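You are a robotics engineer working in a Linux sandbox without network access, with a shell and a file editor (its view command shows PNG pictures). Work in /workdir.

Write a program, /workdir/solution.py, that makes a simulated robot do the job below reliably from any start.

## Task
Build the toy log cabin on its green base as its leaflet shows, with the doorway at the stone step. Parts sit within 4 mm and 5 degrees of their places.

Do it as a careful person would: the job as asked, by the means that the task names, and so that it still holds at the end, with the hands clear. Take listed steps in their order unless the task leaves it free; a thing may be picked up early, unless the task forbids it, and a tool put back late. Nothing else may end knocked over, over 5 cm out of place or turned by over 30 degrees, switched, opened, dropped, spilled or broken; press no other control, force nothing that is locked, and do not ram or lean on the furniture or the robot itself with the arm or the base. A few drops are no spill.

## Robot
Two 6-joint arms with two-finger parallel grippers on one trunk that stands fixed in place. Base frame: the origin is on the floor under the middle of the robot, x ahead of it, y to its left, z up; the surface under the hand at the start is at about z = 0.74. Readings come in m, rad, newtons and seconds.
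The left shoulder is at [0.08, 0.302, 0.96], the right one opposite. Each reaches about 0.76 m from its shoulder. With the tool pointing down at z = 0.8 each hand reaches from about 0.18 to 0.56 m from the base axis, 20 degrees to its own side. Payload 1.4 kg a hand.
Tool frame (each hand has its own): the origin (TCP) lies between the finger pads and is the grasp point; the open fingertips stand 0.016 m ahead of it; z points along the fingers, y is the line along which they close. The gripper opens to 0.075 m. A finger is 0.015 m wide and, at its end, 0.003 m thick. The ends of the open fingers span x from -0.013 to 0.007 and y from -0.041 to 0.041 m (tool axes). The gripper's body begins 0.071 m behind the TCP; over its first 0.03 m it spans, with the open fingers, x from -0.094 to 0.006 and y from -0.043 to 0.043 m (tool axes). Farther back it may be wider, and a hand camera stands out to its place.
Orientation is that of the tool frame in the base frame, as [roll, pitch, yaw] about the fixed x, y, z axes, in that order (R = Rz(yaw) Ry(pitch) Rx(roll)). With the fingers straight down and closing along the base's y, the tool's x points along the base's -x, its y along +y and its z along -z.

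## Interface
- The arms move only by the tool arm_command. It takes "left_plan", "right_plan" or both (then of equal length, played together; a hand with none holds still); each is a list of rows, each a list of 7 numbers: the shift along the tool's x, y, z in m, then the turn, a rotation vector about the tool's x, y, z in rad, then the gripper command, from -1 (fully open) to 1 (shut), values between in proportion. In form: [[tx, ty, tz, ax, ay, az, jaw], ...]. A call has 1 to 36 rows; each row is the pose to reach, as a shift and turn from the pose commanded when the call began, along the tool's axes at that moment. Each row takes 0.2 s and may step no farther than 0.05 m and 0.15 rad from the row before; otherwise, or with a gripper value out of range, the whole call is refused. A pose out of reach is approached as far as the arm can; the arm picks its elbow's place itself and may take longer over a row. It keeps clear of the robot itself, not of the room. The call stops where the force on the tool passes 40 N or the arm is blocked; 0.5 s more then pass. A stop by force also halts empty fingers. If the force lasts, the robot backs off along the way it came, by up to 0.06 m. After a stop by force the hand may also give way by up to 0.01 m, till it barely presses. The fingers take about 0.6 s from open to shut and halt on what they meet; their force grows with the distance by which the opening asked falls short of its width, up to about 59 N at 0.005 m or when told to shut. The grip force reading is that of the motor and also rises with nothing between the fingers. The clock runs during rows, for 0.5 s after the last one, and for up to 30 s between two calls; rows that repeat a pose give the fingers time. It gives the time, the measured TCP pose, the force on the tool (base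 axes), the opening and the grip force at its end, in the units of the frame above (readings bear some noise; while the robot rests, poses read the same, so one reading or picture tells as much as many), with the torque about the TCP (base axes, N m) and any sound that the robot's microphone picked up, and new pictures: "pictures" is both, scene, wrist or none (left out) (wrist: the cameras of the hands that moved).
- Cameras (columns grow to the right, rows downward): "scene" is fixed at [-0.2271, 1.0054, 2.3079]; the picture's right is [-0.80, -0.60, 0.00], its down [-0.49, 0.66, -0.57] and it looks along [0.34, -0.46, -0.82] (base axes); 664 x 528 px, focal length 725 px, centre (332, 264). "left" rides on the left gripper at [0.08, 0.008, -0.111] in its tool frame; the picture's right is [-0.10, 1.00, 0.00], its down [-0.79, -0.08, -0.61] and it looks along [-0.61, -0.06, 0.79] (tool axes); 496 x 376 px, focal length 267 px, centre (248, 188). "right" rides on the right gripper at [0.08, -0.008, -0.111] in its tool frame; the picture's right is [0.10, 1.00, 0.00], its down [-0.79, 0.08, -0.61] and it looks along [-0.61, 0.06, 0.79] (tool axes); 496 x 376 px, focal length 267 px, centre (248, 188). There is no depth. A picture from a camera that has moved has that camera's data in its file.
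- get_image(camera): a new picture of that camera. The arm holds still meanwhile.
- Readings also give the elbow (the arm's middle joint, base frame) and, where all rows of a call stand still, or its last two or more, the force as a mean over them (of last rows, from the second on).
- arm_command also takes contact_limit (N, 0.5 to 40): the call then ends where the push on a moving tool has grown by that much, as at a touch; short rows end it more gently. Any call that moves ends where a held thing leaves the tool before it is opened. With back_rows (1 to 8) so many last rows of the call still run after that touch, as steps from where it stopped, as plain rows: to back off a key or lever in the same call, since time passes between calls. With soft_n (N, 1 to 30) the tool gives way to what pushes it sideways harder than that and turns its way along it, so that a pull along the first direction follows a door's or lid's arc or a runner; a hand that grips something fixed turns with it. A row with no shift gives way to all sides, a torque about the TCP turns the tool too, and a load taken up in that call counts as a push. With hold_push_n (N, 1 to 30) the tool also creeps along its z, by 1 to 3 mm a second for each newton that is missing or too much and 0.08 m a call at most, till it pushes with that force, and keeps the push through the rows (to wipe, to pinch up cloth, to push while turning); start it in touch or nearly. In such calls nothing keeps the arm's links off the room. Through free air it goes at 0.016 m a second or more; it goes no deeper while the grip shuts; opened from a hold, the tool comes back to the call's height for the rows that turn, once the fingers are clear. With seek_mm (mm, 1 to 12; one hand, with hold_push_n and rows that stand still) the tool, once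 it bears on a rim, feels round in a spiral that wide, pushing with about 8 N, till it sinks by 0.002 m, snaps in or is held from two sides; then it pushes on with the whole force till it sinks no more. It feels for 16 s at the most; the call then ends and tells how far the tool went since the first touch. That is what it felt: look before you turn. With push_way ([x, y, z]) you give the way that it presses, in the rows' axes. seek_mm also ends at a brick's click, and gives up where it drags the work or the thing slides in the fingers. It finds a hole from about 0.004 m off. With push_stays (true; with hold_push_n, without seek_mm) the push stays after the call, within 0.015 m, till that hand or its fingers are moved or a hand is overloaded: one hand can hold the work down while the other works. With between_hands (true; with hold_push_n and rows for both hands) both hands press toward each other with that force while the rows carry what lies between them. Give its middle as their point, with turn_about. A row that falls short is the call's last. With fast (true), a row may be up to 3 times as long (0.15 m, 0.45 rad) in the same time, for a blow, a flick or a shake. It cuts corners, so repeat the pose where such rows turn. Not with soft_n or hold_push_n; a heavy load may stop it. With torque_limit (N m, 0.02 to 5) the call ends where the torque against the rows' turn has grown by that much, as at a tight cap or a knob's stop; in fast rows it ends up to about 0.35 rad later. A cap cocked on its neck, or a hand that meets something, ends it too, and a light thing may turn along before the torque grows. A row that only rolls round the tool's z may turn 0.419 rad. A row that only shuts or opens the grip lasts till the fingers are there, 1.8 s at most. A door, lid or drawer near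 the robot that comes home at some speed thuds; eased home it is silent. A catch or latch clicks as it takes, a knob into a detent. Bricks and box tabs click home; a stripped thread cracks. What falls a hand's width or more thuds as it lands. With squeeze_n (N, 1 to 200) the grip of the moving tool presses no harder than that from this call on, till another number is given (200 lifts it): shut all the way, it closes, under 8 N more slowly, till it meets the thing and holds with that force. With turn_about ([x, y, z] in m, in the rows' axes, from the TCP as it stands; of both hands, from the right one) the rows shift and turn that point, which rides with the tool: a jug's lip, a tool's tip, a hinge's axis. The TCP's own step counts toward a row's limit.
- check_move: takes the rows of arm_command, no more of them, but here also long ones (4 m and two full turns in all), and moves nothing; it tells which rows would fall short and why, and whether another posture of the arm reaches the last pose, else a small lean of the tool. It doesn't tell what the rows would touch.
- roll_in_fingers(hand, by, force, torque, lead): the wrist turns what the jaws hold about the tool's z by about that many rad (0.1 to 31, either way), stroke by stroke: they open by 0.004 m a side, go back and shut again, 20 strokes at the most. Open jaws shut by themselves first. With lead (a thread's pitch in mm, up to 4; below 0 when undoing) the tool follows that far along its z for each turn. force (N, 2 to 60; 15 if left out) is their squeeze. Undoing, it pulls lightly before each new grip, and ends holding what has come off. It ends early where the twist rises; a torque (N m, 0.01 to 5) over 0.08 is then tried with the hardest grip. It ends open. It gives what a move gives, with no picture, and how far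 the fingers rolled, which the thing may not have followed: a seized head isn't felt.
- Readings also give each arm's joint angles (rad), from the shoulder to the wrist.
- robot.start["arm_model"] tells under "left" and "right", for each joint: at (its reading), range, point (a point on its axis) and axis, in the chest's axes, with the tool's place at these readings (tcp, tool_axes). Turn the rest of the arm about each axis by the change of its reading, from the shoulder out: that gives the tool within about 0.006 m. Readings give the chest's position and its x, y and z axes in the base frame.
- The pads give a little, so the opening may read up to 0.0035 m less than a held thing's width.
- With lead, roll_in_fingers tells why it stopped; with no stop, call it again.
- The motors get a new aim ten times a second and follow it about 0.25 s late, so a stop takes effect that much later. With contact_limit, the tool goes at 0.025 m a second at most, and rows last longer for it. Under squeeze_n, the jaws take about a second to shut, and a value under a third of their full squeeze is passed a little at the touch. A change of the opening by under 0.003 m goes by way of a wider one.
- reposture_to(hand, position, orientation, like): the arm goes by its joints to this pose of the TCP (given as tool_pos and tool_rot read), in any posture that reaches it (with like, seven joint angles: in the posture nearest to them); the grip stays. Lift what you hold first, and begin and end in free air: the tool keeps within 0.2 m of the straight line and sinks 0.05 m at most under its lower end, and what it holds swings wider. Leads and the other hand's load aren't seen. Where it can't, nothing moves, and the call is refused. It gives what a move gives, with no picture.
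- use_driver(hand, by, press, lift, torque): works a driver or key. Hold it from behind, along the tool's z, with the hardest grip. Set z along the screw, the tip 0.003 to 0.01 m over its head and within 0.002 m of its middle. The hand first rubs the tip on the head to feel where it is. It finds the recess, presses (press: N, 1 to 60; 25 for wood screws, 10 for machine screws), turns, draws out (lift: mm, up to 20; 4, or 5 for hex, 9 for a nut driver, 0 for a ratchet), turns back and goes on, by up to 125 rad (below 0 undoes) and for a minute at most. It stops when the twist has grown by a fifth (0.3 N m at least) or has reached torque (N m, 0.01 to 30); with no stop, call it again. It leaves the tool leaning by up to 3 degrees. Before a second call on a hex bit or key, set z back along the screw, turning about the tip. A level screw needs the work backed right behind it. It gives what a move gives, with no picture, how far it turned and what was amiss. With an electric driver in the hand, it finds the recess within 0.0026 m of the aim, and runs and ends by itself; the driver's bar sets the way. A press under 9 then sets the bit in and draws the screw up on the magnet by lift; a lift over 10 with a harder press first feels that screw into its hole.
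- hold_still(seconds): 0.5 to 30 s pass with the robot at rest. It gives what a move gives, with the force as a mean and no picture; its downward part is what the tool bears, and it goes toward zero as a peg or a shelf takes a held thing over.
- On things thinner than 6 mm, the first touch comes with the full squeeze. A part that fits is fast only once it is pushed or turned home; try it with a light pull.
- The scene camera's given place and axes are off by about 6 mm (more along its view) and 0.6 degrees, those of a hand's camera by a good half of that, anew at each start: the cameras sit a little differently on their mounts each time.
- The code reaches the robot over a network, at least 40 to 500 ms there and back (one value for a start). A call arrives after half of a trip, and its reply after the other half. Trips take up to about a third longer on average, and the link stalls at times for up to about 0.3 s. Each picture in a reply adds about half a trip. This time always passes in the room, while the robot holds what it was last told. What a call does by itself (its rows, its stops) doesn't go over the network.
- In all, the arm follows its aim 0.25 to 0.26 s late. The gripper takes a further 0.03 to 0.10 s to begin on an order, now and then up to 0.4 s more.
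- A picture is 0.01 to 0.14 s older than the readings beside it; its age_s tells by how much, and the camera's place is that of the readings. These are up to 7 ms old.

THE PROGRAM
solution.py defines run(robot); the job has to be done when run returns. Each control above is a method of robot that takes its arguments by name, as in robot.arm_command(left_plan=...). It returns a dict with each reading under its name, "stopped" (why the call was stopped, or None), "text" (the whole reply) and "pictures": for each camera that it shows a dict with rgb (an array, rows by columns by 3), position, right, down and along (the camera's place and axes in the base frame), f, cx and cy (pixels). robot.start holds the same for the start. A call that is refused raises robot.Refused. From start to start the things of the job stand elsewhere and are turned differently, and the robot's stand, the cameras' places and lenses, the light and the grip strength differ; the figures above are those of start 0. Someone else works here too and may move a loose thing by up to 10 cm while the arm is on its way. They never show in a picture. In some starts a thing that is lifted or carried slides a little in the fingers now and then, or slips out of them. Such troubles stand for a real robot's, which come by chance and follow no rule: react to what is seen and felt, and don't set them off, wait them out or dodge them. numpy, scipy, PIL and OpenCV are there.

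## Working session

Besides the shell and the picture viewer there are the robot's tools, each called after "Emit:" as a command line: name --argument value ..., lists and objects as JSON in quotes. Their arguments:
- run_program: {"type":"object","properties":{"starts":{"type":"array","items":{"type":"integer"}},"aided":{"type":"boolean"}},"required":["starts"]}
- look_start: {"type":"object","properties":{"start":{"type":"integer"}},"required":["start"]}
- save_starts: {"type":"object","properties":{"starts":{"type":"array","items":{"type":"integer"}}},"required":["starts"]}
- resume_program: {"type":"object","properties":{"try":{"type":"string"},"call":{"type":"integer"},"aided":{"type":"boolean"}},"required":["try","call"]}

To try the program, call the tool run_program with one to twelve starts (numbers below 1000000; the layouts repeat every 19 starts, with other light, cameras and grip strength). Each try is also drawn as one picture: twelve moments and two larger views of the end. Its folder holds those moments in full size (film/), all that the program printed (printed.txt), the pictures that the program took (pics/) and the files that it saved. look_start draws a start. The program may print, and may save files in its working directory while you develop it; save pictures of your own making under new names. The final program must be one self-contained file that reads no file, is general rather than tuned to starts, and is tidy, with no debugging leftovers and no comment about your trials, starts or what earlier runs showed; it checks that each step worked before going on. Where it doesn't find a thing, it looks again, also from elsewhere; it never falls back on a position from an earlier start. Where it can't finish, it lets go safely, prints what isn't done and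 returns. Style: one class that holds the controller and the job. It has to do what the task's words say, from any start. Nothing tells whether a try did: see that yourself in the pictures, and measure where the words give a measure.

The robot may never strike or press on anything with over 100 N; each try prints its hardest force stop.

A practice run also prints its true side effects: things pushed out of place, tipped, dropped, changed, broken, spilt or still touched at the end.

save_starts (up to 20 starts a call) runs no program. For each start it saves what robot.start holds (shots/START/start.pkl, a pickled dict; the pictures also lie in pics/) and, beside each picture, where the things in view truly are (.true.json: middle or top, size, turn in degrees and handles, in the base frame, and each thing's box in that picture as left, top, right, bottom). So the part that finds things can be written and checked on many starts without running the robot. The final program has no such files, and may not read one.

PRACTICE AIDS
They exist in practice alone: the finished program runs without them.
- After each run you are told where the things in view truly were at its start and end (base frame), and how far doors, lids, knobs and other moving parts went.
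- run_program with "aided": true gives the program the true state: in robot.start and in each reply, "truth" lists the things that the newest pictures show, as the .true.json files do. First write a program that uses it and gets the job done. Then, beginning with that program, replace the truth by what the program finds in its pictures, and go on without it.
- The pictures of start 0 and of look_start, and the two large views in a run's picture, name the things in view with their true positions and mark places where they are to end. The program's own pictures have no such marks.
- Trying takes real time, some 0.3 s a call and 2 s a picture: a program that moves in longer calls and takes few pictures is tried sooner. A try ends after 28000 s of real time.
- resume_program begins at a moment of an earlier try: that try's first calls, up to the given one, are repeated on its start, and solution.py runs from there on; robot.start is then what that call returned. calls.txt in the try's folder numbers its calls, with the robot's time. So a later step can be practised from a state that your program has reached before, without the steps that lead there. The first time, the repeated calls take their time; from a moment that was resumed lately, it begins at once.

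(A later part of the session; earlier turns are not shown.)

View /workdir/runs/012_start5/film.png

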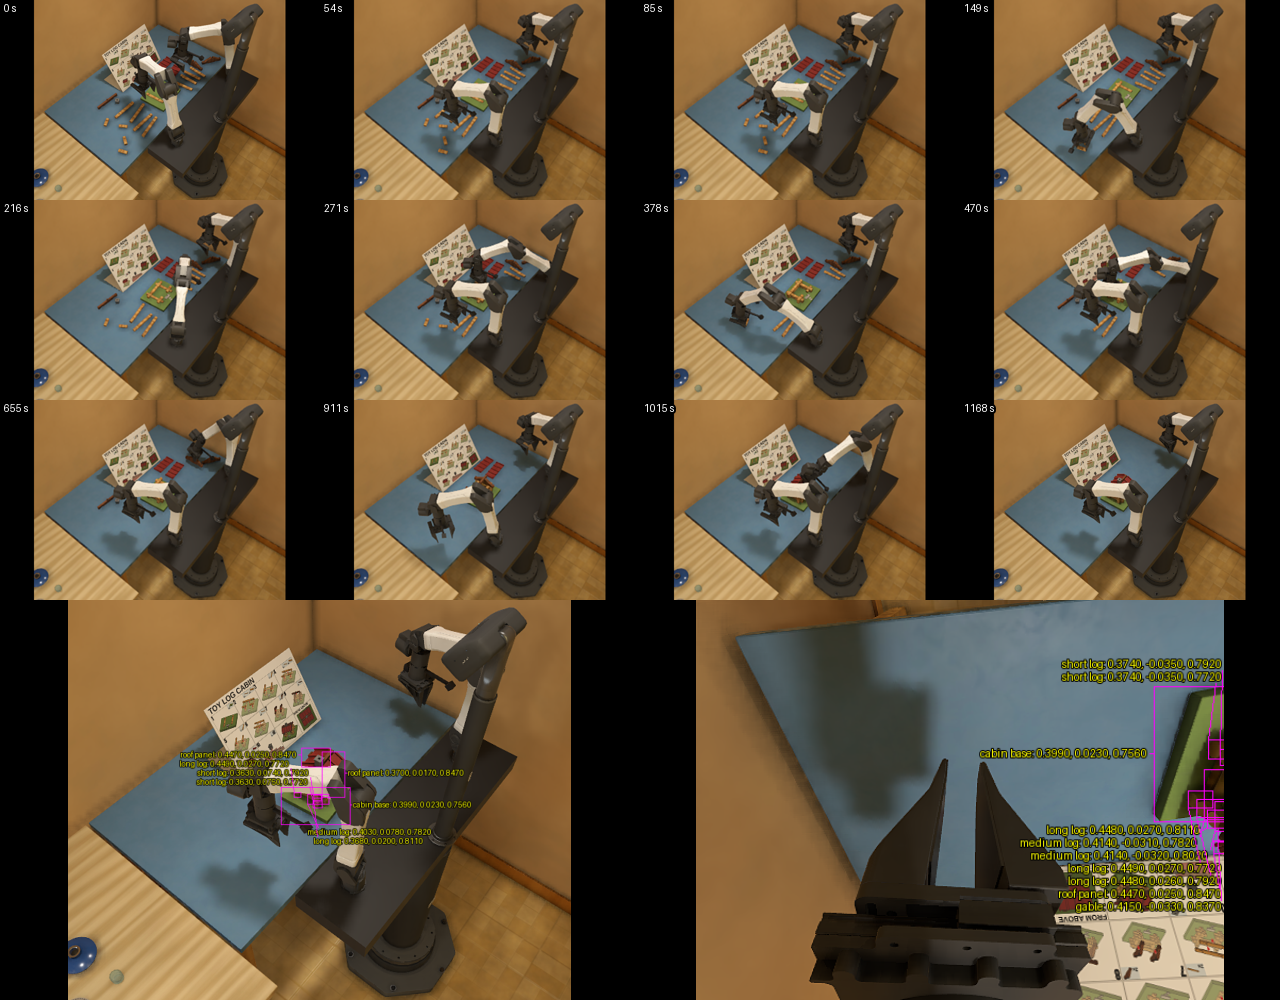

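```bash
cd /workdir
grep -E "plan|seated|gripped|SLIP|forget|room" runs/012_start3/log.txt
```

```text
c33 p24 room 0.96 [0.745, -0.02] 0 [-0.625, 0.58]
c33 p24 plan long log left 1.2 [0.401, 0.227] (-12, 0, 0, -20, 0) direct
c38 p25 gripped 19.9 of 21.0
c54 p31 seated long log [ 0.5  0.5  0.2  0.  -0.2 -0. ] [0.015, 0.419] 0.96
c54 p31 plan short log left 0.4 [0.386, 0.455] (0, 0, 90, 0, 0) direct
c57 p32 gripped 53.6 of 54.0
c67 p37 seated short log [ 0.1  0.9  0.7 -0.3 -0.3 -0.4] [0.7] 1.0
c67 p37 plan short log left 0.6 [0.318, 0.378] (0, 0, 90, 20, 0) direct
c70 p38 gripped 53.5 of 54.0
c81 p43 seated short log [ 0.6  0.3  1.   0.2 -0.4 -0.6] [1.] 0.97
c81 p43 plan medium log right 0.3 [0.414, -0.189] (-3, 0, 0, 20, 0) direct
c85 p44 gripped 19.6 of 21.0
c98 p50 seated medium log [-0.4 -0.7  0.5 -0.  -0.   0.1] [0.438, 0.465] 0.92
c98 p50 plan medium log right 0.0 [0.43, -0.301] (-3, 0, 0, 0, 0) direct
c101 p51 gripped 19.6 of 21.0
c129 p63 seated medium log [ 0.  -0.4  0.3 -0.  -0.2 -0.6] [0.111, 0.417] 0.98
c129 p63 plan long log left 0.8 [0.457, 0.252] (-12, 0, 0, -20, 0) direct
c131 p64 forget chimney
c133 p64 gripped 19.6 of 21.0
c213 p90 seated long log [-0.8 -0.5  0.6 -0.   0.4 -0.1] [0.967, 0.236] 0.97
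c219 p95 plan short log left 0.3 [0.581, 0.461] (0, 0, 90, 20, 0) direct
c224 p96 gripped 53.5 of 54.0
c233 p101 seated short log [ 1.   0.9  0.8 -0.3 -0.  -0.1] [0.8] 0.96
c233 p101 plan short log left 0.7 [0.607, 0.359] (0, 0, 90, 20, 0) direct
c240 p103 gripped 53.5 of 54.0
c250 p108 seated short log [0.7 0.  1.5 1.1 0.3 0.2] [1.5] 0.92
c250 p108 plan medium log right 0.3 [0.401, -0.359] (-3, 0, 0, 20, 0) direct
c254 p109 gripped 19.6 of 21.0
c273 p116 seated medium log [ 0.2  0.3  0.9 -0.1 -0.3 -0.7] [0.492, 0.972] 0.89
c273 p116 plan medium log right 0.0 [0.378, -0.248] (-3, 0, 0, 0, 0) direct
c276 p117 gripped 19.9 of 21.0
c329 p133 seated medium log [-0.1 -0.8  0.9 -0.  -0.3 -0.6] [0.201, 0.611] 0.97
c329 p133 plan long log left 0.8 [0.347, 0.239] (-12, 0, 0, -20, 0) direct
c333 p134 gripped 19.7 of 21.0
c418 p152 forget ridge beam
c437 p156 forget roof panel
c488 p167 seated long log [ -5.5 -19.4   2.9  -0.1   1.   -2.8] [3.139, 1.313] 0.98
c490 p168 plan long log right 2.0 [0.526, -0.024] (-12, 0, 0, 30, 8) direct
c491 p169 plan long log right 2.3 [0.524, 0.016] (-12, 0, 0, 40, 8) direct
c494 p170 gripped 19.6 of 21.0
c578 p195 seated long log [-0.7 -0.3  0.8  0.  -0.6 -0.7] [-0.548, 0.615] 0.18
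c578 p195 plan long log left 0.0 [0.571, 0.27] (-12, 0, 0, 10, 0) direct
c583 p196 gripped 19.7 of 21.0
c598 p201 seated long log [ 0.5 -1.1  0.1 -0.1  0.8  0.1] [0.182, -1.35] 0.8
c598 p201 plan gable right 0.4 [0.387, -0.425] (-14, 0, 0, 20, 0) direct
c602 p202 gripped 17.6 of 18.0
c761 p235 seated gable [ 0.5  3.5  1.8 -0.7 -0.4  0.1] [0.753, 1.286] 0.38
c761 p235 plan gable left 0.1 [0.477, 0.048] (-14, 0, 0, 10, 0) direct
c768 p236 gripped 17.6 of 18.0
c914 p267 seated gable [ 1.5  0.6  1.6  1.   0.1 -1.8] [0.818, 0.698] 0.72
c914 p267 plan gable right 0.3 [0.372, -0.543] (-14, 0, 0, 20, 0) direct
c919 p268 gripped 17.5 of 18.0
c935 p274 seated gable [-0.1  0.   0.8 -0.8 -0.1 -0.9] [0.221, 0.413] 0.73
c935 p274 plan ridge beam left inf [0.644, 0.047] (-14, 0, 0, -30, 0) direct
```

```bash
cd /workdir && awk '{c=substr($1,2)+0; if (c>=280 && c<=346) print}' runs/012_start5/log.txt | cut -c1-210
```

```text
c280 p116 drive 5 [-1 -1 -1  1  0 -1] [ -3.8 -13.9  11.3 -15.4   0.   -4.3] 
c280 p117 fit han:0.7 bas:0.67 roo:0.96 lon:0.96 med:1.0 med:0.81 roo:0.95 gab:0.7 gab:0.7 lon:0.62 sho:0.91/0.06 sho:0.92 sho:0.83 sho:0.88 lon:0.93 lon:0.93 med:1.0 med:0.98 rid:0.98
c280 p117 refit gable 0.63 [ 0.9  0.6  0.9  0.5 -0.2 -0.3]
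c280 p117 refit gable 0.73 [ 2.9  0.3  3.   0.1 -0.4 -0.1]
c280 p117 refit gable 0.32 [-4.6  0.1 -1.6 -0.  -2.8 -0.2]
c280 p117 refit gable 0.52 [ 6.1  0.6  2.7  0.2  3.1 -0.4]
c280 p117 refit gable 0.39 [ 0.6  0.5  3.6  0.1 -3.1 -0.3]
c280 p117 new chimney 0.89 0.88 0
c280 p117 seen right 6.9s [ 0.4  0.5 -0.1 -0.   0.  -0.1]
c280 p117 seated gable [ 1.   0.4  0.7 -0.3  0.1  0.1] [0.12, 0.008] 0.7
c280 p117 plan ridge beam left 2.8 [0.633, 0.297] (0, 0, 90, 30, 0) direct
c280 p117 travel 1 18
c281 p117 drive 13 [-1 -1  1  1 -1 -1] [ -3.   -3.4   6.1  -3.5 -10.5   5.9] 
c281 p117 travel 1 84
c282 p117 drive 16 [ 1  1  1 -1 -1  1] [  2.7 -13.2  28.6 -12.2  -2.8   5.8] 
c282 p118 fit han:0.71 rid:0.98 chi:0.85/0.05
c282 p118 seen left 0.5s [ 0.  -0.2 -1.2 -0.   0.1 -0.1]
c282 p118 miss [-2.6  2.7  3.7 -0.2 -0.2  0.3] [-0.4  0.7  0.5 -0.1 -0.1  0.1]
c282 p118 miss [ 8.9  2.8 24.  -0.2 -0.2  0.3] [ 3.6  1.4 16.  -0.1 -0.1  0.1]
c283 p118 drive 5 [ 0  0  1 -1  1 -1] [-0.   0.  -9.7  5.3 -1.6 -1.6] 
c283 p118 miss [ 1.1  0.2  0.2  0.6  3.8 -0.4] [ 0.4  0.1  0.2  0.3  1.5 -0.2]
c284 p118 drive 2 [0 0 0 1 0 0] [-0.  -0.   0.  -7.9 -0.   0. ] 
c284 p118 miss [ 0.7  0.6  0.4  0.5  3.7 -0.5] [ 0.3  0.3  0.2  0.2  1.5 -0.2]
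c285 p118 drive 2 [0 0 0 1 1 1] [ 0.  -0.  -0.   8.4  3.9 -1.4] 
c285 p118 miss [-2.4 -0.3  1.   0.9  2.9 -0.2] [-1.  -0.2  0.7  0.4  1.2 -0.1]
c285 p118 miss [-2.4 -0.3  1.   0.9  2.9 -0.2] [-1.  -0.2  0.7  0.4  1.2 -0.1]
c286 p118 gripped 6.0 of 6.8
c287 p118 drive 5 [ 1 -1 -1  1  1  1] [  0.6  -4.7 -12.4   4.5   1.1   5.5] 
c287 p119 fit han:0.47 rid:0.18 chi:0.95
c287 p119 refit ridge beam 0.38 [-0.5 -2.2 -1.2  0.6  0.5 -1.1]
c287 p119 refit ridge beam 0.99 [-0.8 -3.5 -1.8  0.8  0.8 -1.9]
c287 p119 refit ridge beam 0.21 [-2.2 -1.1 -0.6  0.3  0.7 -1.7]
c287 p119 refit ridge beam 0.09 [ 4.4 -1.  -0.5  0.2  0.5 -1.2]
c287 p119 refit ridge beam 0.17 [ 0.8 -0.3 -0.   0.5  0.6 -0.9]
c287 p119 seen left 1.5s [ 0.7  0.2  0.1 -0.   0.1 -0.2] held [ 2.2 -1.4 -1.8  0.7  0.8 -1.1]
c287 p119 travel 5 23
c288 p119 drive 17 [ 1 -1  1 -1  1  1] [ 3.5 -0.5 -5.   4.3  6.3 -3.2] 
c288 p120 fit han:0.22 bas:0.87 roo:0.94 lon:0.99/0.07 med:0.97 med:0.95 roo:0.97 gab:0.59 gab:0.91 lon:0.96 sho:1.0 lon:0.9 lon:0.84 med:1.0 med:1.0 rid:0.58 chi:0.94/0.22
c288 p120 refit ridge beam 0.58 [ 0.1 -0.1 -0.1  0.6  0.  -0. ]
c288 p120 refit ridge beam 0.62 [ 0.1 -0.2 -0.2  0.5  0.  -0. ]
c288 p120 refit ridge beam 0.18 [-5.3 -0.2 -0.3  0.9 -0.2  0.4]
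c288 p120 refit ridge beam 0.24 [ 1.2 -0.  -0.2  1.   0.3 -0.6]
c288 p120 refit ridge beam 0.14 [ 0.1 -0.4  2.6 -1.1  2.4 -0.4]
c288 p120 forget chimney
c288 p120 seen left 6.1s [ 0.8 -1.  -0.1  0.3 -0.1  0.2] held [ 2.4 -1.5 -1.9  1.1  0.7 -1.1]
c288 p120 miss [  0.5  -1.1 -11.3  -0.5   1.1   0.7] [-1.9 -6.9 -5.7 -0.7  2.9  2.9]
c288 p120 miss [  0.5  -1.1 -11.3  -0.5   1.1   0.7] [-1.9 -6.9 -5.7 -0.7  2.9  2.9]
c289 p120 drive 4 [ 0  1  0 -1  1  1] [-0.  -2.6  0.  -7.7  3.9 -1.9] 
c289 p120 miss [ 0.2  1.  -0.3 -0.6  1.7 -0.1] [ 0.2  2.8 -0.1 -0.3  2.2 -0.3]
c290 p120 drive 2 [ 0  0  0  0 -1  0] [ 0.  -0.  -0.   0.   7.1  0. ] 
c290 p120 miss [ 0.3  0.9 -0.5 -0.6  1.7 -0.1] [ 0.4  2.4 -0.3 -0.3  2.2 -0.3]
c291 p120 drive 2 [ 0  0  0  0 -1  0] [-0.  -0.   0.  -0.  -0.3 -0. ] 
c291 p120 miss [ 1.2  0.2 -0.3 -0.8  1.5  0.1] [ 1.7  0.5 -0.2 -0.4  1.9  0.4]
c292 p120 drive 1 [0 0 0 0 0 1] [-0.  -0.  -0.   0.   0.   1.9] 
c292 p120 miss [ 1.1  0.2 -0.4 -0.8  1.5 -0. ] [ 1.5  0.5 -0.2 -0.4  1.9 -0.1]
c293 p120 drive 2 [ 0  0  0  0  0 -1] [ 0.   0.   0.  -0.   0.   1.4] 
c293 p120 miss [ 0.8  0.4 -0.4 -0.7  1.6  0.1] [ 1.1  0.9 -0.2 -0.4  2.1  0.5]
c294 p120 drive 2 [0 0 0 0 0 1] [ 0.  -0.  -0.   0.  -0.   0.4] 
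c295 p120 drive 1 [0 0 0 0 0 0] [-0.  0. -0.  0.  0. -0.] 
c295 p121 fit han:0.16 bas:0.88 roo:0.96 lon:0.99/0.13 med:1.0 med:0.93 roo:0.96 gab:0.56 gab:0.81 lon:0.98/0.05 sho:1.0 sho:1.0 lon:0.87 lon:0.95 med:1.0 med:0.94 rid:0.67
c295 p121 refit ridge beam 0.72 [-0.1 -0.1 -0.  -0.3 -0.3  0.6]
c295 p121 refit ridge beam 0.72 [-0.1 -0.3 -0.1 -0.4 -0.3  0.6]
c295 p121 refit ridge beam 0.16 [-5.1 -0.3 -0.2  0.1 -0.2  0.3]
c295 p121 refit ridge beam 0.46 [ 1.   0.  -0.   0.   0.2 -0.4]
c295 p121 refit ridge beam 0.15 [ 0.1 -0.6  5.1 -0.7 -0.1  0.2]
c295 p121 seen left 5.3s [ 0.9 -0.5 -0.2  0.  -0.  -0. ] held [ 2.3 -1.5 -1.9  1.1  0.6 -0.8]
c295 p121 miss [ 1.4 -0.5  0.  -0.7  1.7 -0.2] [ 2.1 -1.4  0.  -0.4  2.1 -0.9]
c295 p121 miss [ 1.4 -0.5  0.  -0.7  1.7 -0.2] [ 2.1 -1.4  0.  -0.4  2.1 -0.9]
c296 p121 drive 2 [ 0  0  0  0  1 -1] [-0.   0.  -0.   0.   1.8 -3.4] 
c296 p121 miss [ 0.2  0.4 -0.4 -0.5  2.2  0.2] [ 0.1  1.  -0.2 -0.3  2.8  0.7]
c297 p121 drive 2 [0 0 0 0 0 1] [-0.   0.   0.  -0.   0.  -5.8] 
c297 p121 miss [ 0.1  0.7 -0.5 -0.4  2.2  0.1] [-0.   1.9 -0.2 -0.2  2.8  0.3]
c298 p121 drive 2 [ 0  0  0  0 -1  1] [-0.  -0.   0.  -0.   4.4 -3.9] 
c298 p121 miss [ 0.4  0.6 -0.5 -0.5  2.   0. ] [ 0.5  1.4 -0.3 -0.2  2.6  0.2]
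c299 p121 drive 2 [ 0  0  0  0 -1  0] [-0.  -0.  -0.   0.  -4.4 -0. ] 
c299 p121 miss [ 1.3 -0.5 -0.2 -0.8  1.9  0.2] [ 1.8 -1.6 -0.1 -0.4  2.4  0.9]
c300 p121 drive 2 [0 0 0 0 1 1] [ 0.  -0.   0.  -0.   0.  -1.2] 
c300 p121 miss [ 0.7  0.3 -0.5 -0.5  1.9 -0. ] [ 0.9  0.8 -0.2 -0.3  2.5 -0.2]
c301 p121 drive 1 [ 0  0  0  0  0 -1] [ 0.   0.  -0.   0.  -0.  -0.2] 
c302 p121 drive 1 [0 0 0 0 0 0] [ 0. -0. -0.  0.  0.  0.] 
c302 p122 fit han:0.14 bas:0.76 roo:0.95 lon:0.98/0.1 med:0.98 med:0.95 roo:0.95 gab:0.62 gab:0.82 lon:0.95 sho:1.0 sho:1.0 sho:1.0 lon:0.97 lon:0.94 med:0.98 med:1.0 rid:0.7
c302 p122 seen left 1.0s [-0.3  0.1 -0.1 -0.  -0.1 -0. ] held [ 2.3 -1.5 -1.9  1.   0.5 -0.7]
c302 p122 miss [ 0.4  0.6 -0.7 -0.4  2.1 -0.1] [ 0.4  1.4 -0.4 -0.2  2.7 -0.4]
c302 p122 miss [ 0.4  0.6 -0.7 -0.4  2.1 -0.1] [ 0.4  1.4 -0.4 -0.2  2.7 -0.4]
c303 p122 drive 2 [ 0  0  0  0 -1  0] [ 0.  -0.  -0.  -0.   2.7  0. ] 
c303 p122 miss [ 0.7  0.4 -0.7 -0.4  2.  -0.1] [ 0.8  1.  -0.4 -0.2  2.6 -0.3]
c304 p122 drive 1 [ 0  0  0  0  0 -1] [-0.  0.  0. -0.  0. -1.] 
c304 p122 miss [ 0.4  0.6 -0.7 -0.4  2.1  0.1] [ 0.4  1.4 -0.4 -0.2  2.8  0.2]
c305 p122 drive 2 [ 0  0  0  0 -1  1] [ 0.  -0.   0.  -0.   2.  -3.2] 
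c305 p122 miss [ 0.9  0.5 -0.8 -0.4  2.   0. ] [ 1.2  1.3 -0.4 -0.2  2.6  0.1]
c306 p122 drive 1 [0 0 0 0 0 1] [-0.   0.  -0.   0.   0.   1.2] 
c306 p122 miss [ 0.7  0.6 -0.7 -0.4  2.  -0.2] [ 0.8  1.6 -0.4 -0.2  2.6 -0.7]
c307 p122 drive 2 [ 0  0  0  0 -1 -1] [ 0.   0.   0.  -0.   1.7  1.2] 
c307 p122 miss [ 0.9  0.4 -0.6 -0.5  2.   0. ] [ 1.1  1.  -0.3 -0.3  2.6  0. ]
c308 p122 drive 1 [0 0 0 0 0 1] [-0.  -0.  -0.   0.   0.  -0.8] 
c309 p122 drive 1 [0 0 0 0 0 0] [-0. -0. -0.  0. -0. -0.] 
c309 p123 fit han:0.19 bas:0.95 roo:0.95 lon:1.0/0.1 med:0.98 med:0.96 roo:0.94 gab:0.56 gab:0.76 lon:0.95 sho:1.0 sho:1.0 lon:0.97 lon:0.95 med:1.0 med:0.96 rid:0.69
c309 p123 refit ridge beam 0.74 [ 0.1 -0.1 -0.  -0.4 -0.3  0.5]
c309 p123 refit ridge beam 0.73 [ 0.  -0.3 -0.1 -0.5 -0.3  0.6]
c309 p123 refit ridge beam 0.12 [-4.5 -0.4 -0.3 -0.1 -0.2  0.3]
c309 p123 refit ridge beam 0.71 [ 0.8 -0.1 -0.  -0.3  0.1 -0.3]
c309 p123 refit ridge beam 0.16 [-0.2 -0.1  2.9  2.9  2.   0.7]
c309 p123 seen left 4.6s [-0.  -0.1 -0.2  0.  -0.  -0. ] held [ 2.3 -1.5 -1.9  1.   0.4 -0.6]
c309 p123 miss [ 0.7  0.6 -1.  -0.4  2.  -0.1] [ 0.8  1.4 -0.5 -0.2  2.7 -0.5]
c310 p123 drive 4 [0 1 0 0 0 0] [  0.  -10.7   0.   -0.   -0.    0. ] 
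c311 p123 drive 2 [0 1 0 0 0 0] [ -0.  -14.7   0.   -0.   -0.   -0. ] 
c312 p123 drive 2 [0 1 0 0 0 0] [  0.  -18.4  -0.   -0.    0.    0. ] 
c313 p123 drive 1 [0 0 0 0 0 0] [-0. -0. -0.  0.  0. -0.] 
c313 p124 fit han:0.23 bas:0.72 roo:0.93 lon:0.98/0.12 med:1.0 med:0.92 roo:0.95 gab:0.48 gab:0.78 lon:0.95 sho:1.0 sho:1.0 sho:1.0 lon:0.88 lon:0.89 med:0.93 med:1.0 rid:0.87
c313 p124 seen left 1.1s [ 0.   0.2  0.2 -0.   0.  -0. ] held [ 2.3 -1.6 -1.9  1.   1.3 -0.5]
c313 p124 lower False [-1.3 -1.7 11.1  0.2 -0.9  0.3]
c314 p124 drive 5 [-1 -1 -1  1  0 -1] [ -1.7  -3.6  11.6 -19.1   0.   -8.2] 
c314 p125 fit han:0.22 bas:0.89 roo:0.95 lon:0.97/0.1 med:1.0 med:0.93 roo:0.96 gab:0.49 gab:0.73 lon:0.95 sho:1.0 sho:1.0 lon:0.9 lon:0.6 med:1.0 med:0.98 rid:0.71
c314 p125 seen left 0.9s [ 0.9  0.2 -0.2 -0.   0.1  0.1] held [ 2.3 -1.6 -1.9  0.9  1.3 -0.4]
c314 p125 miss [ 0.   1.4 -0.7 -0.5  1.6  0.1] [-0.1  3.8 -0.3 -0.3  2.1  0.3]
c314 p125 miss [ 0.   1.4 -0.7 -0.5  1.6  0.1] [-0.1  3.8 -0.3 -0.3  2.1  0.3]
c315 p125 drive 2 [ 0  0  0  0 -1  1] [ 0.   0.   0.  -0.  -1.1 -0.7] 
c315 p125 miss [ 1.6  0.3 -0.2 -0.8  1.1  0. ] [ 2.2  0.8 -0.1 -0.4  1.5  0. ]
c316 p125 drive 2 [ 0  0  0  0  0 -1] [-0.   0.  -0.   0.   0.   1.2] 
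c316 p125 miss [ 1.2  0.3 -0.2 -0.8  1.3  0.1] [ 1.7  0.9 -0.1 -0.4  1.6  0.3]
c317 p125 drive 1 [0 0 0 0 0 0] [-0. -0.  0. -0. -0. -0.] 
c317 p125 miss [ 1.3  0.3 -0.2 -0.8  1.2  0.1] [ 1.8  0.9 -0.1 -0.4  1.6  0.4]
c318 p125 drive 1 [0 0 0 0 0 0] [ 0. -0. -0. -0. -0. -0.] 
c318 p125 miss [ 1.3  0.3 -0.2 -0.8  1.2  0.1] [ 1.8  0.9 -0.1 -0.4  1.6  0.4]
c319 p125 drive 1 [0 0 0 0 0 0] [ 0. -0. -0. -0. -0. -0.] 
c319 p125 miss [ 1.3  0.3 -0.2 -0.8  1.2  0.1] [ 1.8  0.9 -0.1 -0.4  1.6  0.4]
c320 p125 drive 1 [0 0 0 0 0 0] [-0. -0. -0.  0.  0. -0.] 
c321 p125 drive 1 [0 0 0 0 0 0] [ 0. -0. -0. -0. -0.  0.] 
c321 p126 fit han:0.18 bas:0.89 roo:0.95 lon:1.0/0.08 med:1.0 med:0.97 roo:0.97 gab:0.46 gab:0.66 lon:0.96 sho:1.0 sho:1.0 sho:0.74 lon:0.87 lon:0.51 med:1.0 med:0.96 rid:0.72
c321 p126 seen left 1.0s [-0.2  0.3 -0.4 -0.  -0.   0. ] held [ 2.3 -1.6 -1.9  0.9  1.2 -0.4]
c321 p126 miss [ 1.   0.3 -0.7 -0.8  1.4  0.1] [ 1.3  0.6 -0.3 -0.4  1.8  0.3]
c321 p126 miss [ 1.   0.3 -0.7 -0.8  1.4  0.1] [ 1.3  0.6 -0.3 -0.4  1.8  0.3]
c322 p126 drive 1 [0 0 0 0 0 1] [-0.  -0.  -0.   0.  -0.  -2.2] 
c322 p126 miss [ 1.2  0.2 -0.7 -0.8  1.3  0. ] [ 1.5  0.4 -0.3 -0.5  1.7  0.1]
c323 p126 drive 1 [ 0  0  0  0  0 -1] [ 0.  -0.   0.  -0.   0.  -0.8] 
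c323 p126 miss [ 1.   0.4 -0.8 -0.8  1.4  0.1] [ 1.3  0.9 -0.4 -0.4  1.8  0.4]
c324 p126 drive 1 [0 0 0 0 0 1] [-0.   0.  -0.   0.  -0.  -2.8] 
c324 p126 miss [ 1.1  0.3 -0.7 -0.8  1.3  0.1] [ 1.4  0.6 -0.3 -0.4  1.8  0.2]
c325 p126 drive 1 [0 0 0 0 0 0] [ 0. -0.  0. -0.  0. -0.] 
c325 p126 miss [ 1.   0.4 -0.8 -0.8  1.4  0.1] [ 1.3  1.  -0.4 -0.4  1.8  0.4]
c326 p126 drive 1 [0 0 0 0 0 1] [-0.   0.  -0.   0.  -0.  -2.8] 
c326 p126 miss [ 1.   0.2 -0.6 -0.9  1.3  0.1] [ 1.3  0.5 -0.3 -0.5  1.8  0.2]
c327 p126 drive 1 [0 0 0 0 0 1] [-0.  -0.  -0.   0.   0.   6.8] 
c328 p126 drive 1 [0 0 0 0 0 0] [-0. -0.  0. -0. -0. -0.] 
c328 p127 fit han:0.2 bas:0.74 roo:0.96 lon:0.99/0.1 med:0.98 med:0.91 roo:0.95 gab:0.55 gab:0.73 lon:0.98/0.04 sho:1.0 sho:1.0 sho:1.0 lon:0.85 lon:0.57 med:1.0 med:0.98 rid:0.74
c328 p127 seen left 0.9s [-0.4  0.1 -0.1  0.  -0.  -0.1] held [ 2.3 -1.6 -1.9  1.   1.2 -0.3]
c328 p127 miss [ 1.5  0.6 -1.1 -0.8  1.  -0.5] [ 1.9  1.3 -0.5 -0.5  1.5 -2. ]
c328 p127 miss [ 1.5  0.6 -1.1 -0.8  1.  -0.5] [ 1.9  1.3 -0.5 -0.5  1.5 -2. ]
c329 p127 drive 2 [ 0  0  0  0  0 -1] [ 0.   0.  -0.   0.   0.   1.8] 
c329 p127 miss [ 0.9  0.8 -1.2 -0.8  1.4 -0.1] [ 1.   1.8 -0.6 -0.5  1.9 -0.2]
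c330 p127 drive 2 [ 0  0  0  0 -1  0] [ 0. -0.  0. -0.  1. -0.] 
c330 p127 miss [ 1.1  0.5 -1.1 -0.9  1.3  0. ] [ 1.3  1.1 -0.6 -0.5  1.8  0.2]
c331 p127 drive 1 [ 0  0  0  0  0 -1] [-0.   0.   0.  -0.   0.  -2.7] 
c331 p127 miss [ 0.8  0.9 -1.2 -0.8  1.4  0.1] [ 0.9  2.  -0.6 -0.5  2.   0.6]
c332 p127 drive 2 [0 0 0 1 0 1] [ 0.  -0.  -0.   0.6 -0.   3. ] 
c332 p127 miss [ 0.3  0.1 -0.9 -1.   1.3 -0.3] [ 0.2  0.  -0.5 -0.5  1.8 -1.4]
c333 p127 drive 2 [ 0  0  0  0  0 -1] [-0.  -0.   0.  -0.  -0.   2.6] 
c333 p127 miss [-0.   0.4 -0.9 -1.   1.4 -0.2] [-0.2  0.8 -0.5 -0.5  1.9 -0.9]
c334 p127 drive 2 [ 0  0  0  0 -1 -1] [ 0.  -0.   0.  -0.  -0.3 -0.1] 
c335 p127 drive 1 [0 0 0 0 0 0] [-0. -0.  0.  0.  0.  0.] 
c335 p128 fit han:0.18 bas:0.9 roo:0.95 lon:0.99/0.1 med:1.0 med:0.91 roo:0.95 gab:0.54 gab:0.7 lon:0.96 sho:1.0 sho:1.0 sho:0.74 lon:0.87 lon:0.52 med:1.0 med:1.0 rid:0.68
c335 p128 refit ridge beam 0.71 [ 0.2 -0.   0.  -0.4 -0.5  0.3]
c335 p128 refit ridge beam 0.71 [ 0.2 -0.1 -0.  -0.5 -0.5  0.3]
c335 p128 refit ridge beam 0.21 [-5.2  0.  -0.1 -0.3 -0.5  0.3]
c335 p128 refit ridge beam 0.69 [ 0.5 -0.1 -0.  -0.4 -0.3 -0.1]
c335 p128 refit ridge beam 0.15 [ 0.5 -0.2  4.  -1.   3.1 -0.5]
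c335 p128 seen left 4.2s [ 0.3 -0.1 -0.2  0.   0.   0.1] held [ 2.3 -1.6 -1.9  1.   1.1 -0.3]
c335 p128 miss [ 0.3 -0.2 -1.  -1.2  1.5 -0.1] [ 0.1 -0.8 -0.5 -0.6  2.  -0.2]
c336 p128 drive 4 [0 1 0 0 0 0] [ 0.  -5.9  0.  -0.   0.  -0. ] 
c337 p128 drive 2 [0 1 0 0 0 0] [-0. -8. -0. -0.  0.  0.] 
c338 p128 drive 2 [0 1 0 0 0 0] [  0.  -12.7  -0.   -0.    0.    0. ] 
c339 p128 drive 1 [0 0 0 0 0 0] [-0. -0. -0.  0.  0.  0.] 
c339 p129 fit han:0.16 bas:0.72 roo:0.94 lon:1.0/0.14 med:0.97 med:0.92 roo:0.92 gab:0.44 gab:0.82 lon:0.95/0.04 sho:0.97 sho:1.0 sho:0.96 lon:0.97 lon:0.84 med:1.0 med:0.98 rid:0.87
c339 p129 seen left 1.0s [ 0.6  0.1  0.5 -0.1  0.1  0. ] held [ 2.4 -1.5 -1.9  1.   0.6 -0.2]
c339 p129 lower True [ 0.6  0.6  8.2  1.4 -2.3  0.2]
c339 p129 miss [-1.  -0.9 -1.6 -1.5  2.5 -0.2] [-1.8 -1.5 -0.8 -0.8  3.4 -0.4]
c339 p129 miss [-1.  -0.9 -1.6 -1.5  2.5 -0.2] [-1.8 -1.5 -0.8 -0.8  3.4 -0.4]
c340 p129 drive 2 [ 0 -1  1 -1  0 -1] [ 0.  -4.  -6.6 12.9  0.  -0.5] 
c340 p129 miss [-1.   0.3 -3.   0.3  0.3 -0.1] [-2.2 -0.1 -1.5  0.   0.8 -0.2]
c341 p129 drive 2 [ 0  1  0 -1 -1  0] [-0.  -9.   0.  -1.9  1.7 -0. ] 
c341 p129 miss [-0.2  0.3 -2.   0.3  0.1  0.1] [-0.8  0.1 -1.   0.1  0.4  0.1]
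c342 p129 drive 1 [0 0 0 0 0 0] [ 0.  0. -0. -0. -0. -0.] 
c342 p130 fit han:0.16 bas:0.74 roo:0.93 lon:0.99/0.17 med:0.98 med:0.9 roo:0.89 gab:0.52 gab:0.79 lon:0.95/0.07 sho:1.0 sho:1.0 sho:0.95 lon:0.98 lon:0.8 med:0.88 med:1.0 rid:0.39
c342 p130 refit ridge beam 0.74 [ 1.  -0.2 -0.2  0.8 -0.2 -0.1]
c342 p130 refit ridge beam 0.74 [ 1.  -0.4 -0.2  0.7 -0.2 -0.2]
c342 p130 refit ridge beam 0.23 [-5.  -0.5 -0.4  1.2 -0.5  0.5]
c342 p130 refit ridge beam 0.74 [ 1.2 -0.3 -0.2  0.8 -0.1 -0.4]
c342 p130 refit ridge beam 0.12 [ 0.5 -0.5  4.3 -1.6  3.  -0. ]
c342 p130 seen left 4.4s [ 0.3 -0.6 -0.6  0.2 -0.2  0. ] held [ 1.  -0.2 -0.2  0.8 -0.2 -0.1]
c342 p130 miss [ 0.3  0.5 -2.6 -0.4  0.2  0.3] [-0.2  0.3 -1.3 -0.3  0.6  0.6]
c343 p130 drive 4 [0 1 0 0 0 0] [ 0.  -1.9  0.  -0.  -0.   0. ] 
c344 p130 drive 1 [0 0 0 0 0 0] [ 0. -0. -0.  0.  0.  0.] 
c344 p131 fit han:0.26 bas:0.59 roo:0.94 lon:1.0/0.19 med:1.0 med:0.87 roo:0.87 gab:0.42 gab:0.73 lon:0.95/0.06 sho:1.0 sho:0.97 sho:0.79 sho:0.85 lon:1.0 lon:0.92 med:0.95 med:0.96 rid:0.83
c344 p131 seen left 1.1s [ 0.1  0.1  0.1 -0.  -0.   0.1] held [ 0.7 -0.2 -0.2  0.7  0.1  0.1]
c344 p131 lower True [ 0.7  0.3  0.7  0.8 -0.5 -0.2]
c346 p131 drive 5 [-1 -1 -1  1 -1 -1] [-0.4  1.5 -5.  -5.2 -1.  -0.8] 
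c346 p132 fit han:0.31 bas:0.76 roo:0.93 lon:0.99/0.12 med:1.0 med:0.94 roo:0.95 gab:0.55 gab:0.8 lon:0.98/0.07 sho:1.0 lon:0.98/0.04 lon:0.85 med:1.0 med:1.0 rid:0.9
c346 p132 seen left 1.1s [ 0.   0.2 -0.3 -0.   0.  -0. ]
c346 p132 seated ridge beam [-0.7  1.7  0.8  0.6 -0.   0.8] [-0.435, -0.375] 0.9
c346 p132 survey 109 17
c346 p132 travel 6 18
```

```bash
cd /workdir && awk '{c=substr($1,2)+0; if (c>=133 && c<=213) print}' runs/012_start3/log.txt | grep -vE " fit | seen " | cut -c1-150 | head -150
```

```text
c133 p64 gripped 19.6 of 21.0
c134 p64 drive 5 [ 1 -1 -1  1  0  1] [ 0.7  5.1 -5.1  1.9 -0.   4.8] 
c134 p65 travel 2 104
c135 p65 drive 14 [ 1  1  1 -1  1  1] [  7.2  13.7 -22.1  16.1  -2.7   0.4] 
c135 p66 miss [ 5.5 -3.7 -8.5 -0.8 -0.1  0.5] [ 6.6 -8.5 -4.2 -0.5  0.3  1.2]
c135 p66 miss [ 5.5 -3.7 -8.5 -0.8 -0.1  0.5] [ 6.6 -8.5 -4.2 -0.5  0.3  1.2]
c136 p66 drive 4 [-1  0  1 -1  0  0] [ -1.4  -0.  -20.5  15.5  -0.   -0. ] 
c136 p66 miss [ 0.4  2.3 -5.7  0.  -0.5 -0.1] [-0.4  1.1 -2.8 -0.2 -0.4 -0.3]
c137 p66 drive 2 [ 0  1  0  0 -1 -1] [ 0.  -7.2 -0.  -0.   4.3  2.1] 
c137 p66 miss [ 0.3  1.4 -3.5 -0.1 -0.4  0.1] [-0.1  0.7 -1.7 -0.2 -0.4  0.3]
c138 p66 drive 2 [0 1 0 0 0 0] [-0.   2.6 -0.  -0.   0.  -0. ] 
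c138 p66 miss [-0.5  0.1  1.5 -0.6 -0.2  0.1] [-0.5  0.6  0.7 -0.1 -0.4  0.3]
c139 p66 drive 1 [0 0 0 0 0 0] [-0. -0.  0. -0.  0.  0.] 
c139 p67 miss [-0.3  0.1  1.3 -0.5 -0.2  0.1] [-0.3  0.7  0.6 -0.1 -0.4  0.2]
c140 p67 drive 2 [0 1 0 0 0 0] [-0.  -7.3  0.   0.  -0.   0. ] 
c141 p67 drive 2 [0 1 0 0 0 0] [-0.  -3.2 -0.   0.  -0.  -0. ] 
c142 p67 drive 1 [0 0 0 0 0 0] [-0. -0. -0.  0. -0. -0.] 
c142 p68 lower True [ 0.4 -0.3  2.9  0.6  0.3 -0.1]
c143 p68 drive 4 [ 0 -1 -1  1  0  0] [-0.   7.6 -8.1  5.4 -0.  -0. ] 
c143 p69 miss [-1.3 -1.2 -0.  -1.4 -0.   0. ] [-1.9 -1.8 -0.  -0.5 -0.1  0.1]
c143 p69 miss [-1.3 -1.2 -0.  -1.4 -0.   0. ] [-1.9 -1.8 -0.  -0.5 -0.1  0.1]
c144 p69 drive 2 [ 0  0  0 -1 -1  0] [-0.  -0.   0.  -3.3  3.2  0. ] 
c144 p69 miss [-0.6  1.  -0.6 -0.8 -0.3  0. ] [-0.9  1.2 -0.3 -0.3 -0.4  0. ]
c145 p69 drive 2 [ 0  0  0  0 -1  0] [ 0.   0.  -0.  -0.   5.7  0. ] 
c145 p69 miss [-0.1  2.  -0.6 -0.6 -0.4  0. ] [-0.3  2.6 -0.3 -0.2 -0.5  0. ]
c146 p69 drive 2 [ 0  0  0  1 -1  0] [-0.  -0.   0.  -4.   0.9 -0. ] 
c146 p69 miss [-0.1  0.9 -0.7 -0.8 -0.5  0. ] [-0.2  1.  -0.4 -0.3 -0.6  0.1]
c147 p69 drive 1 [0 0 0 0 0 0] [-0.  0. -0. -0.  0. -0.] 
c147 p70 miss [ 0.2  1.8 -1.9 -0.6 -0.6  0. ] [-0.   1.9 -0.9 -0.3 -0.6  0.1]
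c147 p70 miss [ 0.2  1.8 -1.9 -0.6 -0.6  0. ] [-0.   1.9 -0.9 -0.3 -0.6  0.1]
c148 p70 drive 2 [0 0 0 1 0 0] [-0.  -0.   0.  -7.1  0.   0. ] 
c148 p70 miss [ 0.   1.6 -2.1 -0.7 -0.6 -0. ] [-0.3  1.5 -1.1 -0.3 -0.6 -0.1]
c149 p70 drive 2 [0 0 0 1 0 0] [-0.   0.  -0.  10.7 -0.  -0. ] 
c149 p70 miss [-1.2 -0.9 -1.5 -1.4 -0.3 -0. ] [-2.  -1.9 -0.8 -0.5 -0.3 -0. ]
c150 p70 drive 2 [ 0  0  0 -1 -1  0] [-0.  -0.  -0.   0.5 -1.4  0. ] 
c150 p70 miss [ 0.   0.7 -2.4 -1.  -0.7 -0. ] [-0.4  0.1 -1.2 -0.4 -0.8 -0. ]
c151 p70 drive 1 [0 0 0 0 0 0] [-0. -0.  0. -0. -0. -0.] 
c151 p71 miss [ 0.4  1.1 -2.7 -0.9 -0.8  0. ] [ 0.1  0.6 -1.4 -0.4 -0.8  0. ]
c152 p71 drive 4 [0 1 0 0 0 0] [ 0. -2. -0.  0.  0.  0.] 
c153 p71 drive 2 [0 1 0 0 0 0] [-0.  -8.1  0.  -0.  -0.  -0. ] 
c154 p71 drive 2 [0 1 0 0 0 0] [ -0.  -10.9  -0.    0.    0.   -0. ] 
c155 p71 drive 1 [0 0 0 0 0 0] [-0. -0.  0. -0. -0.  0.] 
c155 p72 lower True [ 0.6 -0.1  2.5  1.3  0.5  0. ]
c156 p72 drive 4 [ 0 -1 -1  1  0  0] [-0.   1.5 -3.7  3.3  0.  -0. ] 
c156 p73 miss [-1.5 -1.4 -1.9 -1.9 -0.2  0. ] [-2.4 -2.7 -1.  -0.7 -0.2  0. ]
c156 p73 miss [-1.5 -1.4 -1.9 -1.9 -0.2  0. ] [-2.4 -2.7 -1.  -0.7 -0.2  0. ]
c157 p73 drive 2 [ 0  0  0 -1 -1  0] [ 0.   0.  -0.   9.4  2.8  0. ] 
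c157 p73 miss [-0.8 -0.1 -2.7 -1.7 -0.4  0. ] [-1.6 -1.1 -1.4 -0.6 -0.3  0. ]
c158 p73 drive 2 [ 0  0  1 -1 -1  0] [-0.  -0.   1.4 -3.5 -1.2  0. ] 
c158 p73 miss [-0.   1.1 -1.9 -1.2 -0.8 -0. ] [-0.3  0.9 -1.  -0.5 -1.  -0. ]
c159 p73 drive 1 [0 0 0 0 0 0] [-0.  0. -0. -0. -0. -0.] 
c159 p74 miss [ 0.7  2.1 -2.5 -0.9 -1.   0.1] [ 0.6  2.1 -1.3 -0.4 -1.1  0.1]
c159 p74 miss [ 0.7  2.1 -2.5 -0.9 -1.   0.1] [ 0.6  2.1 -1.3 -0.4 -1.1  0.1]
c160 p74 drive 2 [0 0 1 0 0 0] [ 0.  -0.  -0.8 -0.   0.   0. ] 
c160 p74 miss [ 0.3  0.9 -1.3 -1.1 -0.8  0. ] [ 0.2  0.9 -0.6 -0.4 -1.   0.1]
c161 p74 drive 1 [0 0 0 0 0 0] [-0.  0. -0.  0. -0.  0.] 
c161 p75 miss [-0.2  0.3 -0.5 -1.4 -0.7  0. ] [-0.3  0.2 -0.3 -0.5 -0.9  0.1]
c162 p75 drive 4 [0 1 0 0 0 0] [-0. -5. -0. -0.  0. -0.] 
c163 p75 drive 2 [0 1 0 0 0 0] [-0.  -7.3 -0.   0.   0.  -0. ] 
c164 p75 drive 2 [0 1 0 0 0 0] [  0.  -12.1   0.   -0.    0.    0. ] 
c165 p75 drive 1 [0 0 0 0 0 0] [-0. -0.  0. -0. -0.  0.] 
c165 p76 lower False [ 0.7  0.   3.2  1.6  0.6 -0. ]
c166 p76 drive 4 [ 0 -1 -1  1  0  0] [  0.  -12.   11.  -11.2   0.    0. ] 
c166 p77 miss [-0.5 -0.2 -5.5 -1.4 -0.6  0. ] [-1.6 -2.3 -2.8 -0.7 -0.4  0.1]
c166 p77 miss [-0.5 -0.2 -5.5 -1.4 -0.6  0. ] [-1.6 -2.3 -2.8 -0.7 -0.4  0.1]
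c167 p77 drive 2 [ 0  0  1 -1  0  0] [-0.  -0.   9.9 -2.3 -0.  -0. ] 
c167 p77 miss [-1.1 -1.2  0.3 -1.3 -0.6  0. ] [-1.5 -1.5  0.2 -0.4 -0.8  0.1]
c168 p77 drive 2 [ 0  0  0 -1 -1  0] [ -0.    0.   -0.  -16.3   0.1   0. ] 
c168 p77 miss [ 0.8  3.6 -0.7 -0.1 -1.2  0. ] [ 1.   4.8 -0.4 -0.1 -1.4  0.1]
c169 p77 drive 2 [0 0 0 1 0 0] [  0.   -0.    0.  -17.7   0.    0. ] 
c169 p77 miss [ 0.7  3.  -0.4 -0.2 -1.1  0. ] [ 1.   4.1 -0.2 -0.1 -1.4  0.1]
c170 p77 drive 2 [0 0 0 1 0 0] [ 0.  -0.   0.  -4.8  0.  -0. ] 
c170 p77 miss [-0.1  0.6  0.5 -0.8 -0.9  0.1] [-0.1  1.   0.2 -0.2 -1.1  0.2]
c171 p77 drive 1 [0 0 0 0 0 0] [-0.  0.  0. -0. -0. -0.] 
c171 p78 miss [-0.1  1.3 -0.1 -0.6 -0.9  0. ] [-0.1  1.8 -0.  -0.2 -1.2  0. ]
c171 p78 miss [-0.1  1.3 -0.1 -0.6 -0.9  0. ] [-0.1  1.8 -0.  -0.2 -1.2  0. ]
c172 p78 drive 2 [0 0 0 1 0 0] [-0.   0.  -0.   1.9  0.   0. ] 
c172 p78 miss [-1.  -0.1  0.3 -1.  -0.8 -0.1] [-1.3  0.   0.2 -0.3 -1.  -0.1]
c173 p78 drive 2 [ 0  0  0  0 -1  0] [ 0.  0. -0.  0.  3. -0.] 
c173 p78 miss [-1.5 -1.9  0.4 -1.5 -0.6 -0. ] [-2.  -2.5  0.2 -0.5 -0.8 -0.1]
c174 p78 drive 2 [ 0  0  0 -1 -1  0] [ 0.  -0.   0.   1.6 -0.4  0. ] 
c174 p78 miss [-0.2 -0.4 -0.4 -1.1 -1.  -0. ] [-0.3 -0.7 -0.2 -0.4 -1.2 -0. ]
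c175 p78 drive 1 [0 0 0 0 0 0] [-0. -0. -0. -0.  0. -0.] 
c175 p79 miss [-0.1  0.1 -0.6 -1.  -0.9  0. ] [-0.3 -0.1 -0.3 -0.4 -1.2  0. ]
c176 p79 drive 4 [0 1 0 0 0 0] [-0.  -6.9  0.   0.   0.  -0. ] 
c177 p79 drive 2 [0 1 0 0 0 0] [-0. -8. -0.  0. -0.  0.] 
c178 p79 drive 2 [0 1 0 0 0 0] [ -0.  -12.6  -0.   -0.    0.   -0. ] 
c179 p79 drive 1 [0 0 0 0 0 0] [-0. -0. -0.  0.  0. -0.] 
c179 p80 lower False [ 0.6  0.   3.4  1.2  0.7 -0. ]
c180 p80 drive 4 [ 0 -1 -1  1  0  0] [ -0.   11.9 -22.5  23.5  -0.    0. ] 
c180 p81 miss [-1.5 -2.4 -1.  -2.4 -0.2 -0.4] [-2.3 -3.7 -0.5 -0.8 -0.2 -0.9]
c180 p81 miss [-1.5 -2.4 -1.  -2.4 -0.2 -0.4] [-2.3 -3.7 -0.5 -0.8 -0.2 -0.9]
c181 p81 drive 2 [ 0  0  0 -1  0 -1] [ 0.  -0.   0.  -5.3  0.   2.4] 
c181 p81 miss [-0.1  1.5 -2.  -1.1 -0.5  0. ] [-0.4  1.3 -1.  -0.4 -0.5 -0. ]
c182 p81 drive 2 [0 0 0 1 0 0] [-0.  -0.   0.  -6.1  0.   0. ] 
c182 p81 miss [-0.1  1.7 -2.1 -1.1 -0.5 -0. ] [-0.4  1.7 -1.  -0.4 -0.5 -0. ]
c183 p81 drive 2 [ 0  0  0  1 -1  0] [ 0.   0.  -0.   3.  -0.9 -0. ] 
c183 p81 miss [ 0.   0.4 -2.2 -1.5 -0.6  0. ] [-0.3 -0.2 -1.1 -0.6 -0.6  0. ]
c184 p81 drive 1 [0 0 0 0 0 0] [ 0. -0.  0. -0.  0.  0.] 
c184 p82 miss [-0.1  0.9 -3.  -1.3 -0.5  0.1] [-0.6  0.2 -1.5 -0.5 -0.5  0.2]
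c184 p82 miss [-0.1  0.9 -3.  -1.3 -0.5  0.1] [-0.6  0.2 -1.5 -0.5 -0.5  0.2]
c185 p82 drive 1 [0 0 0 0 0 1] [-0.   0.  -0.   0.  -0.  -0.9] 
c185 p82 miss [-0.1  0.8 -3.  -1.4 -0.5 -0. ] [-0.7  0.1 -1.5 -0.6 -0.5 -0. ]
c186 p82 drive 1 [ 0  0  0  0  0 -1] [-0. -0.  0. -0. -0.  0.] 
c186 p82 miss [-0.1  1.  -3.3 -1.2 -0.6  0.1] [-0.7  0.3 -1.6 -0.5 -0.5  0.2]
c187 p82 drive 2 [0 1 0 0 0 0] [ 0.  -6.6  0.  -0.  -0.   0. ] 
c187 p82 miss [-0.2  0.5 -2.5 -1.3 -0.5  0.1] [-0.7 -0.2 -1.2 -0.5 -0.6  0.2]
c188 p82 drive 2 [0 0 0 0 0 1] [-0.   0.  -0.   0.   0.  -2.3] 
c188 p82 miss [-0.8  1.  -2.7 -1.3 -0.5 -0.1] [-1.5  0.5 -1.4 -0.5 -0.5 -0.1]
c189 p82 drive 2 [ 0  0  0  0 -1  0] [-0.   0.  -0.   0.   0.2 -0. ] 
c189 p82 miss [-0.2  1.  -3.2 -1.4 -0.7 -0. ] [-0.8  0.3 -1.6 -0.6 -0.7 -0. ]
c190 p82 drive 2 [0 1 0 0 0 0] [-0.   4.8 -0.   0.   0.  -0. ] 
c191 p82 drive 1 [0 0 0 0 0 0] [-0. -0.  0. -0.  0. -0.] 
c191 p83 miss [-0.6 -0.1  1.7 -1.9 -0.5 -0. ] [-0.6  0.5  0.9 -0.6 -0.7 -0. ]
c192 p83 drive 2 [0 1 0 0 0 0] [ 0.  -4.7 -0.   0.   0.   0. ] 
c193 p83 drive 2 [0 1 0 0 0 0] [-0.  -7.7 -0.   0.  -0.  -0. ] 
c194 p83 drive 2 [0 1 0 0 0 0] [ -0.  -13.9   0.   -0.    0.   -0. ] 
c195 p83 drive 1 [0 0 0 0 0 0] [ 0. -0. -0.  0.  0. -0.] 
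c195 p84 lower False [ 0.7 -0.3  3.8  1.8  0.4  0. ]
c196 p84 drive 4 [ 0 -1 -1  1  0  0] [ 0.   0.6 -3.7  3.2 -0.   0. ] 
c196 p85 miss [-1.8 -0.1 -2.1 -2.4 -0.1 -0.1] [-2.9 -1.  -1.1 -0.9 -0.1 -0.1]
c196 p85 miss [-1.8 -0.1 -2.1 -2.4 -0.1 -0.1] [-2.9 -1.  -1.1 -0.9 -0.1 -0.1]
c197 p85 drive 2 [ 0  0  1 -1 -1  0] [-0.  -0.  -6.5  9.1  2.7 -0. ] 
c197 p85 miss [-0.7  0.2 -2.1 -2.3 -0.6  0. ] [-1.3 -0.5 -1.1 -0.8 -0.6  0. ]
c198 p85 drive 1 [0 0 0 0 0 1] [-0.  0. -0.  0. -0. -2.] 
c198 p85 miss [-0.   0.1 -2.9 -2.4 -0.9 -0.1] [-0.4 -0.9 -1.4 -0.9 -1.1 -0.1]
c199 p85 drive 2 [1 0 0 0 1 1] [ -3.4   0.   -0.    0.  -11.3  -3.3] 
c199 p85 miss [-0.1  0.2 -2.  -2.2 -0.2 -0.1] [-0.5 -0.4 -1.  -0.8 -0.2 -0.2]
c200 p85 drive 1 [0 0 0 0 0 0] [-0. -0.  0. -0.  0. -0.] 
c200 p86 miss [-1.7  1.8 -2.4 -1.9 -0.1 -0.3] [-2.8  1.7 -1.2 -0.7  0.  -0.6]
c200 p86 miss [-1.7  1.8 -2.4 -1.9 -0.1 -0.3] [-2.8  1.7 -1.2 -0.7  0.  -0.6]
c201 p86 drive 2 [ 0  1  0  0 -1 -1] [-0.  -2.5 -0.   0.   2.1 -0.7] 
c201 p86 miss [-1.2  0.4 -1.1 -2.3 -0.6 -0. ] [-1.9  0.2 -0.6 -0.8 -0.7 -0. ]
c202 p86 drive 2 [ 0  0  0  0 -1  0] [-0.   0.  -0.   0.  -1.7  0. ] 
c202 p86 miss [-0.4  0.5 -2.4 -2.4 -1.  -0. ] [-0.9 -0.1 -1.2 -0.9 -1.1 -0.1]
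c203 p86 drive 2 [1 0 0 0 1 1] [-3.1 -0.   0.  -0.  -4.2  1.5] 
c203 p86 miss [-0.8  1.  -0.9 -2.1 -0.1 -0.3] [-1.2  1.2 -0.4 -0.7 -0.1 -0.6]
c204 p86 drive 2 [ 0  0  0  0 -1 -1] [-0.  -0.  -0.   0.  -2.1 -4.1] 
c204 p86 miss [-0.7  0.8 -2.  -2.  -0.5  0.2] [-1.3  0.4 -1.  -0.7 -0.6  0.4]
c205 p86 drive 2 [ 0  0  0  0 -1  1] [-0.   0.  -0.   0.   1.8 -1.3] 
c205 p86 miss [-0.6  1.3 -2.5 -2.2 -0.6 -0.1] [-1.2  0.9 -1.3 -0.8 -0.7 -0.2]
c206 p86 drive 1 [0 0 0 0 0 0] [-0. -0.  0. -0.  0. -0.] 
c206 p87 miss [ 0.1  1.  -2.3 -2.2 -0.7  0. ] [-0.2  0.7 -1.1 -0.8 -0.7  0.1]
c207 p87 drive 4 [0 1 0 0 0 0] [-0.   2.5 -0.   0.   0.   0. ] 
c208 p87 drive 2 [0 1 0 0 0 0] [-0.  -2.7 -0.   0.  -0.  -0. ] 
c209 p87 drive 2 [0 1 0 0 0 0] [  0.  -11.5  -0.    0.   -0.   -0. ] 
c210 p87 drive 1 [0 0 0 0 0 0] [-0. -0.  0. -0. -0.  0.] 
c210 p88 lower False [ 0.1 -1.4  4.3  2.7  0.3 -0. ]
c211 p88 drive 4 [ 0 -1 -1  1  0  0] [ -0.   -9.8   7.8 -10.2   0.    0. ] 
c213 p89 drive 6 [-1 -1 -1  1  0 -1] [-1.6 -6.6  2.1 -1.1  0.  -3.2] 
```

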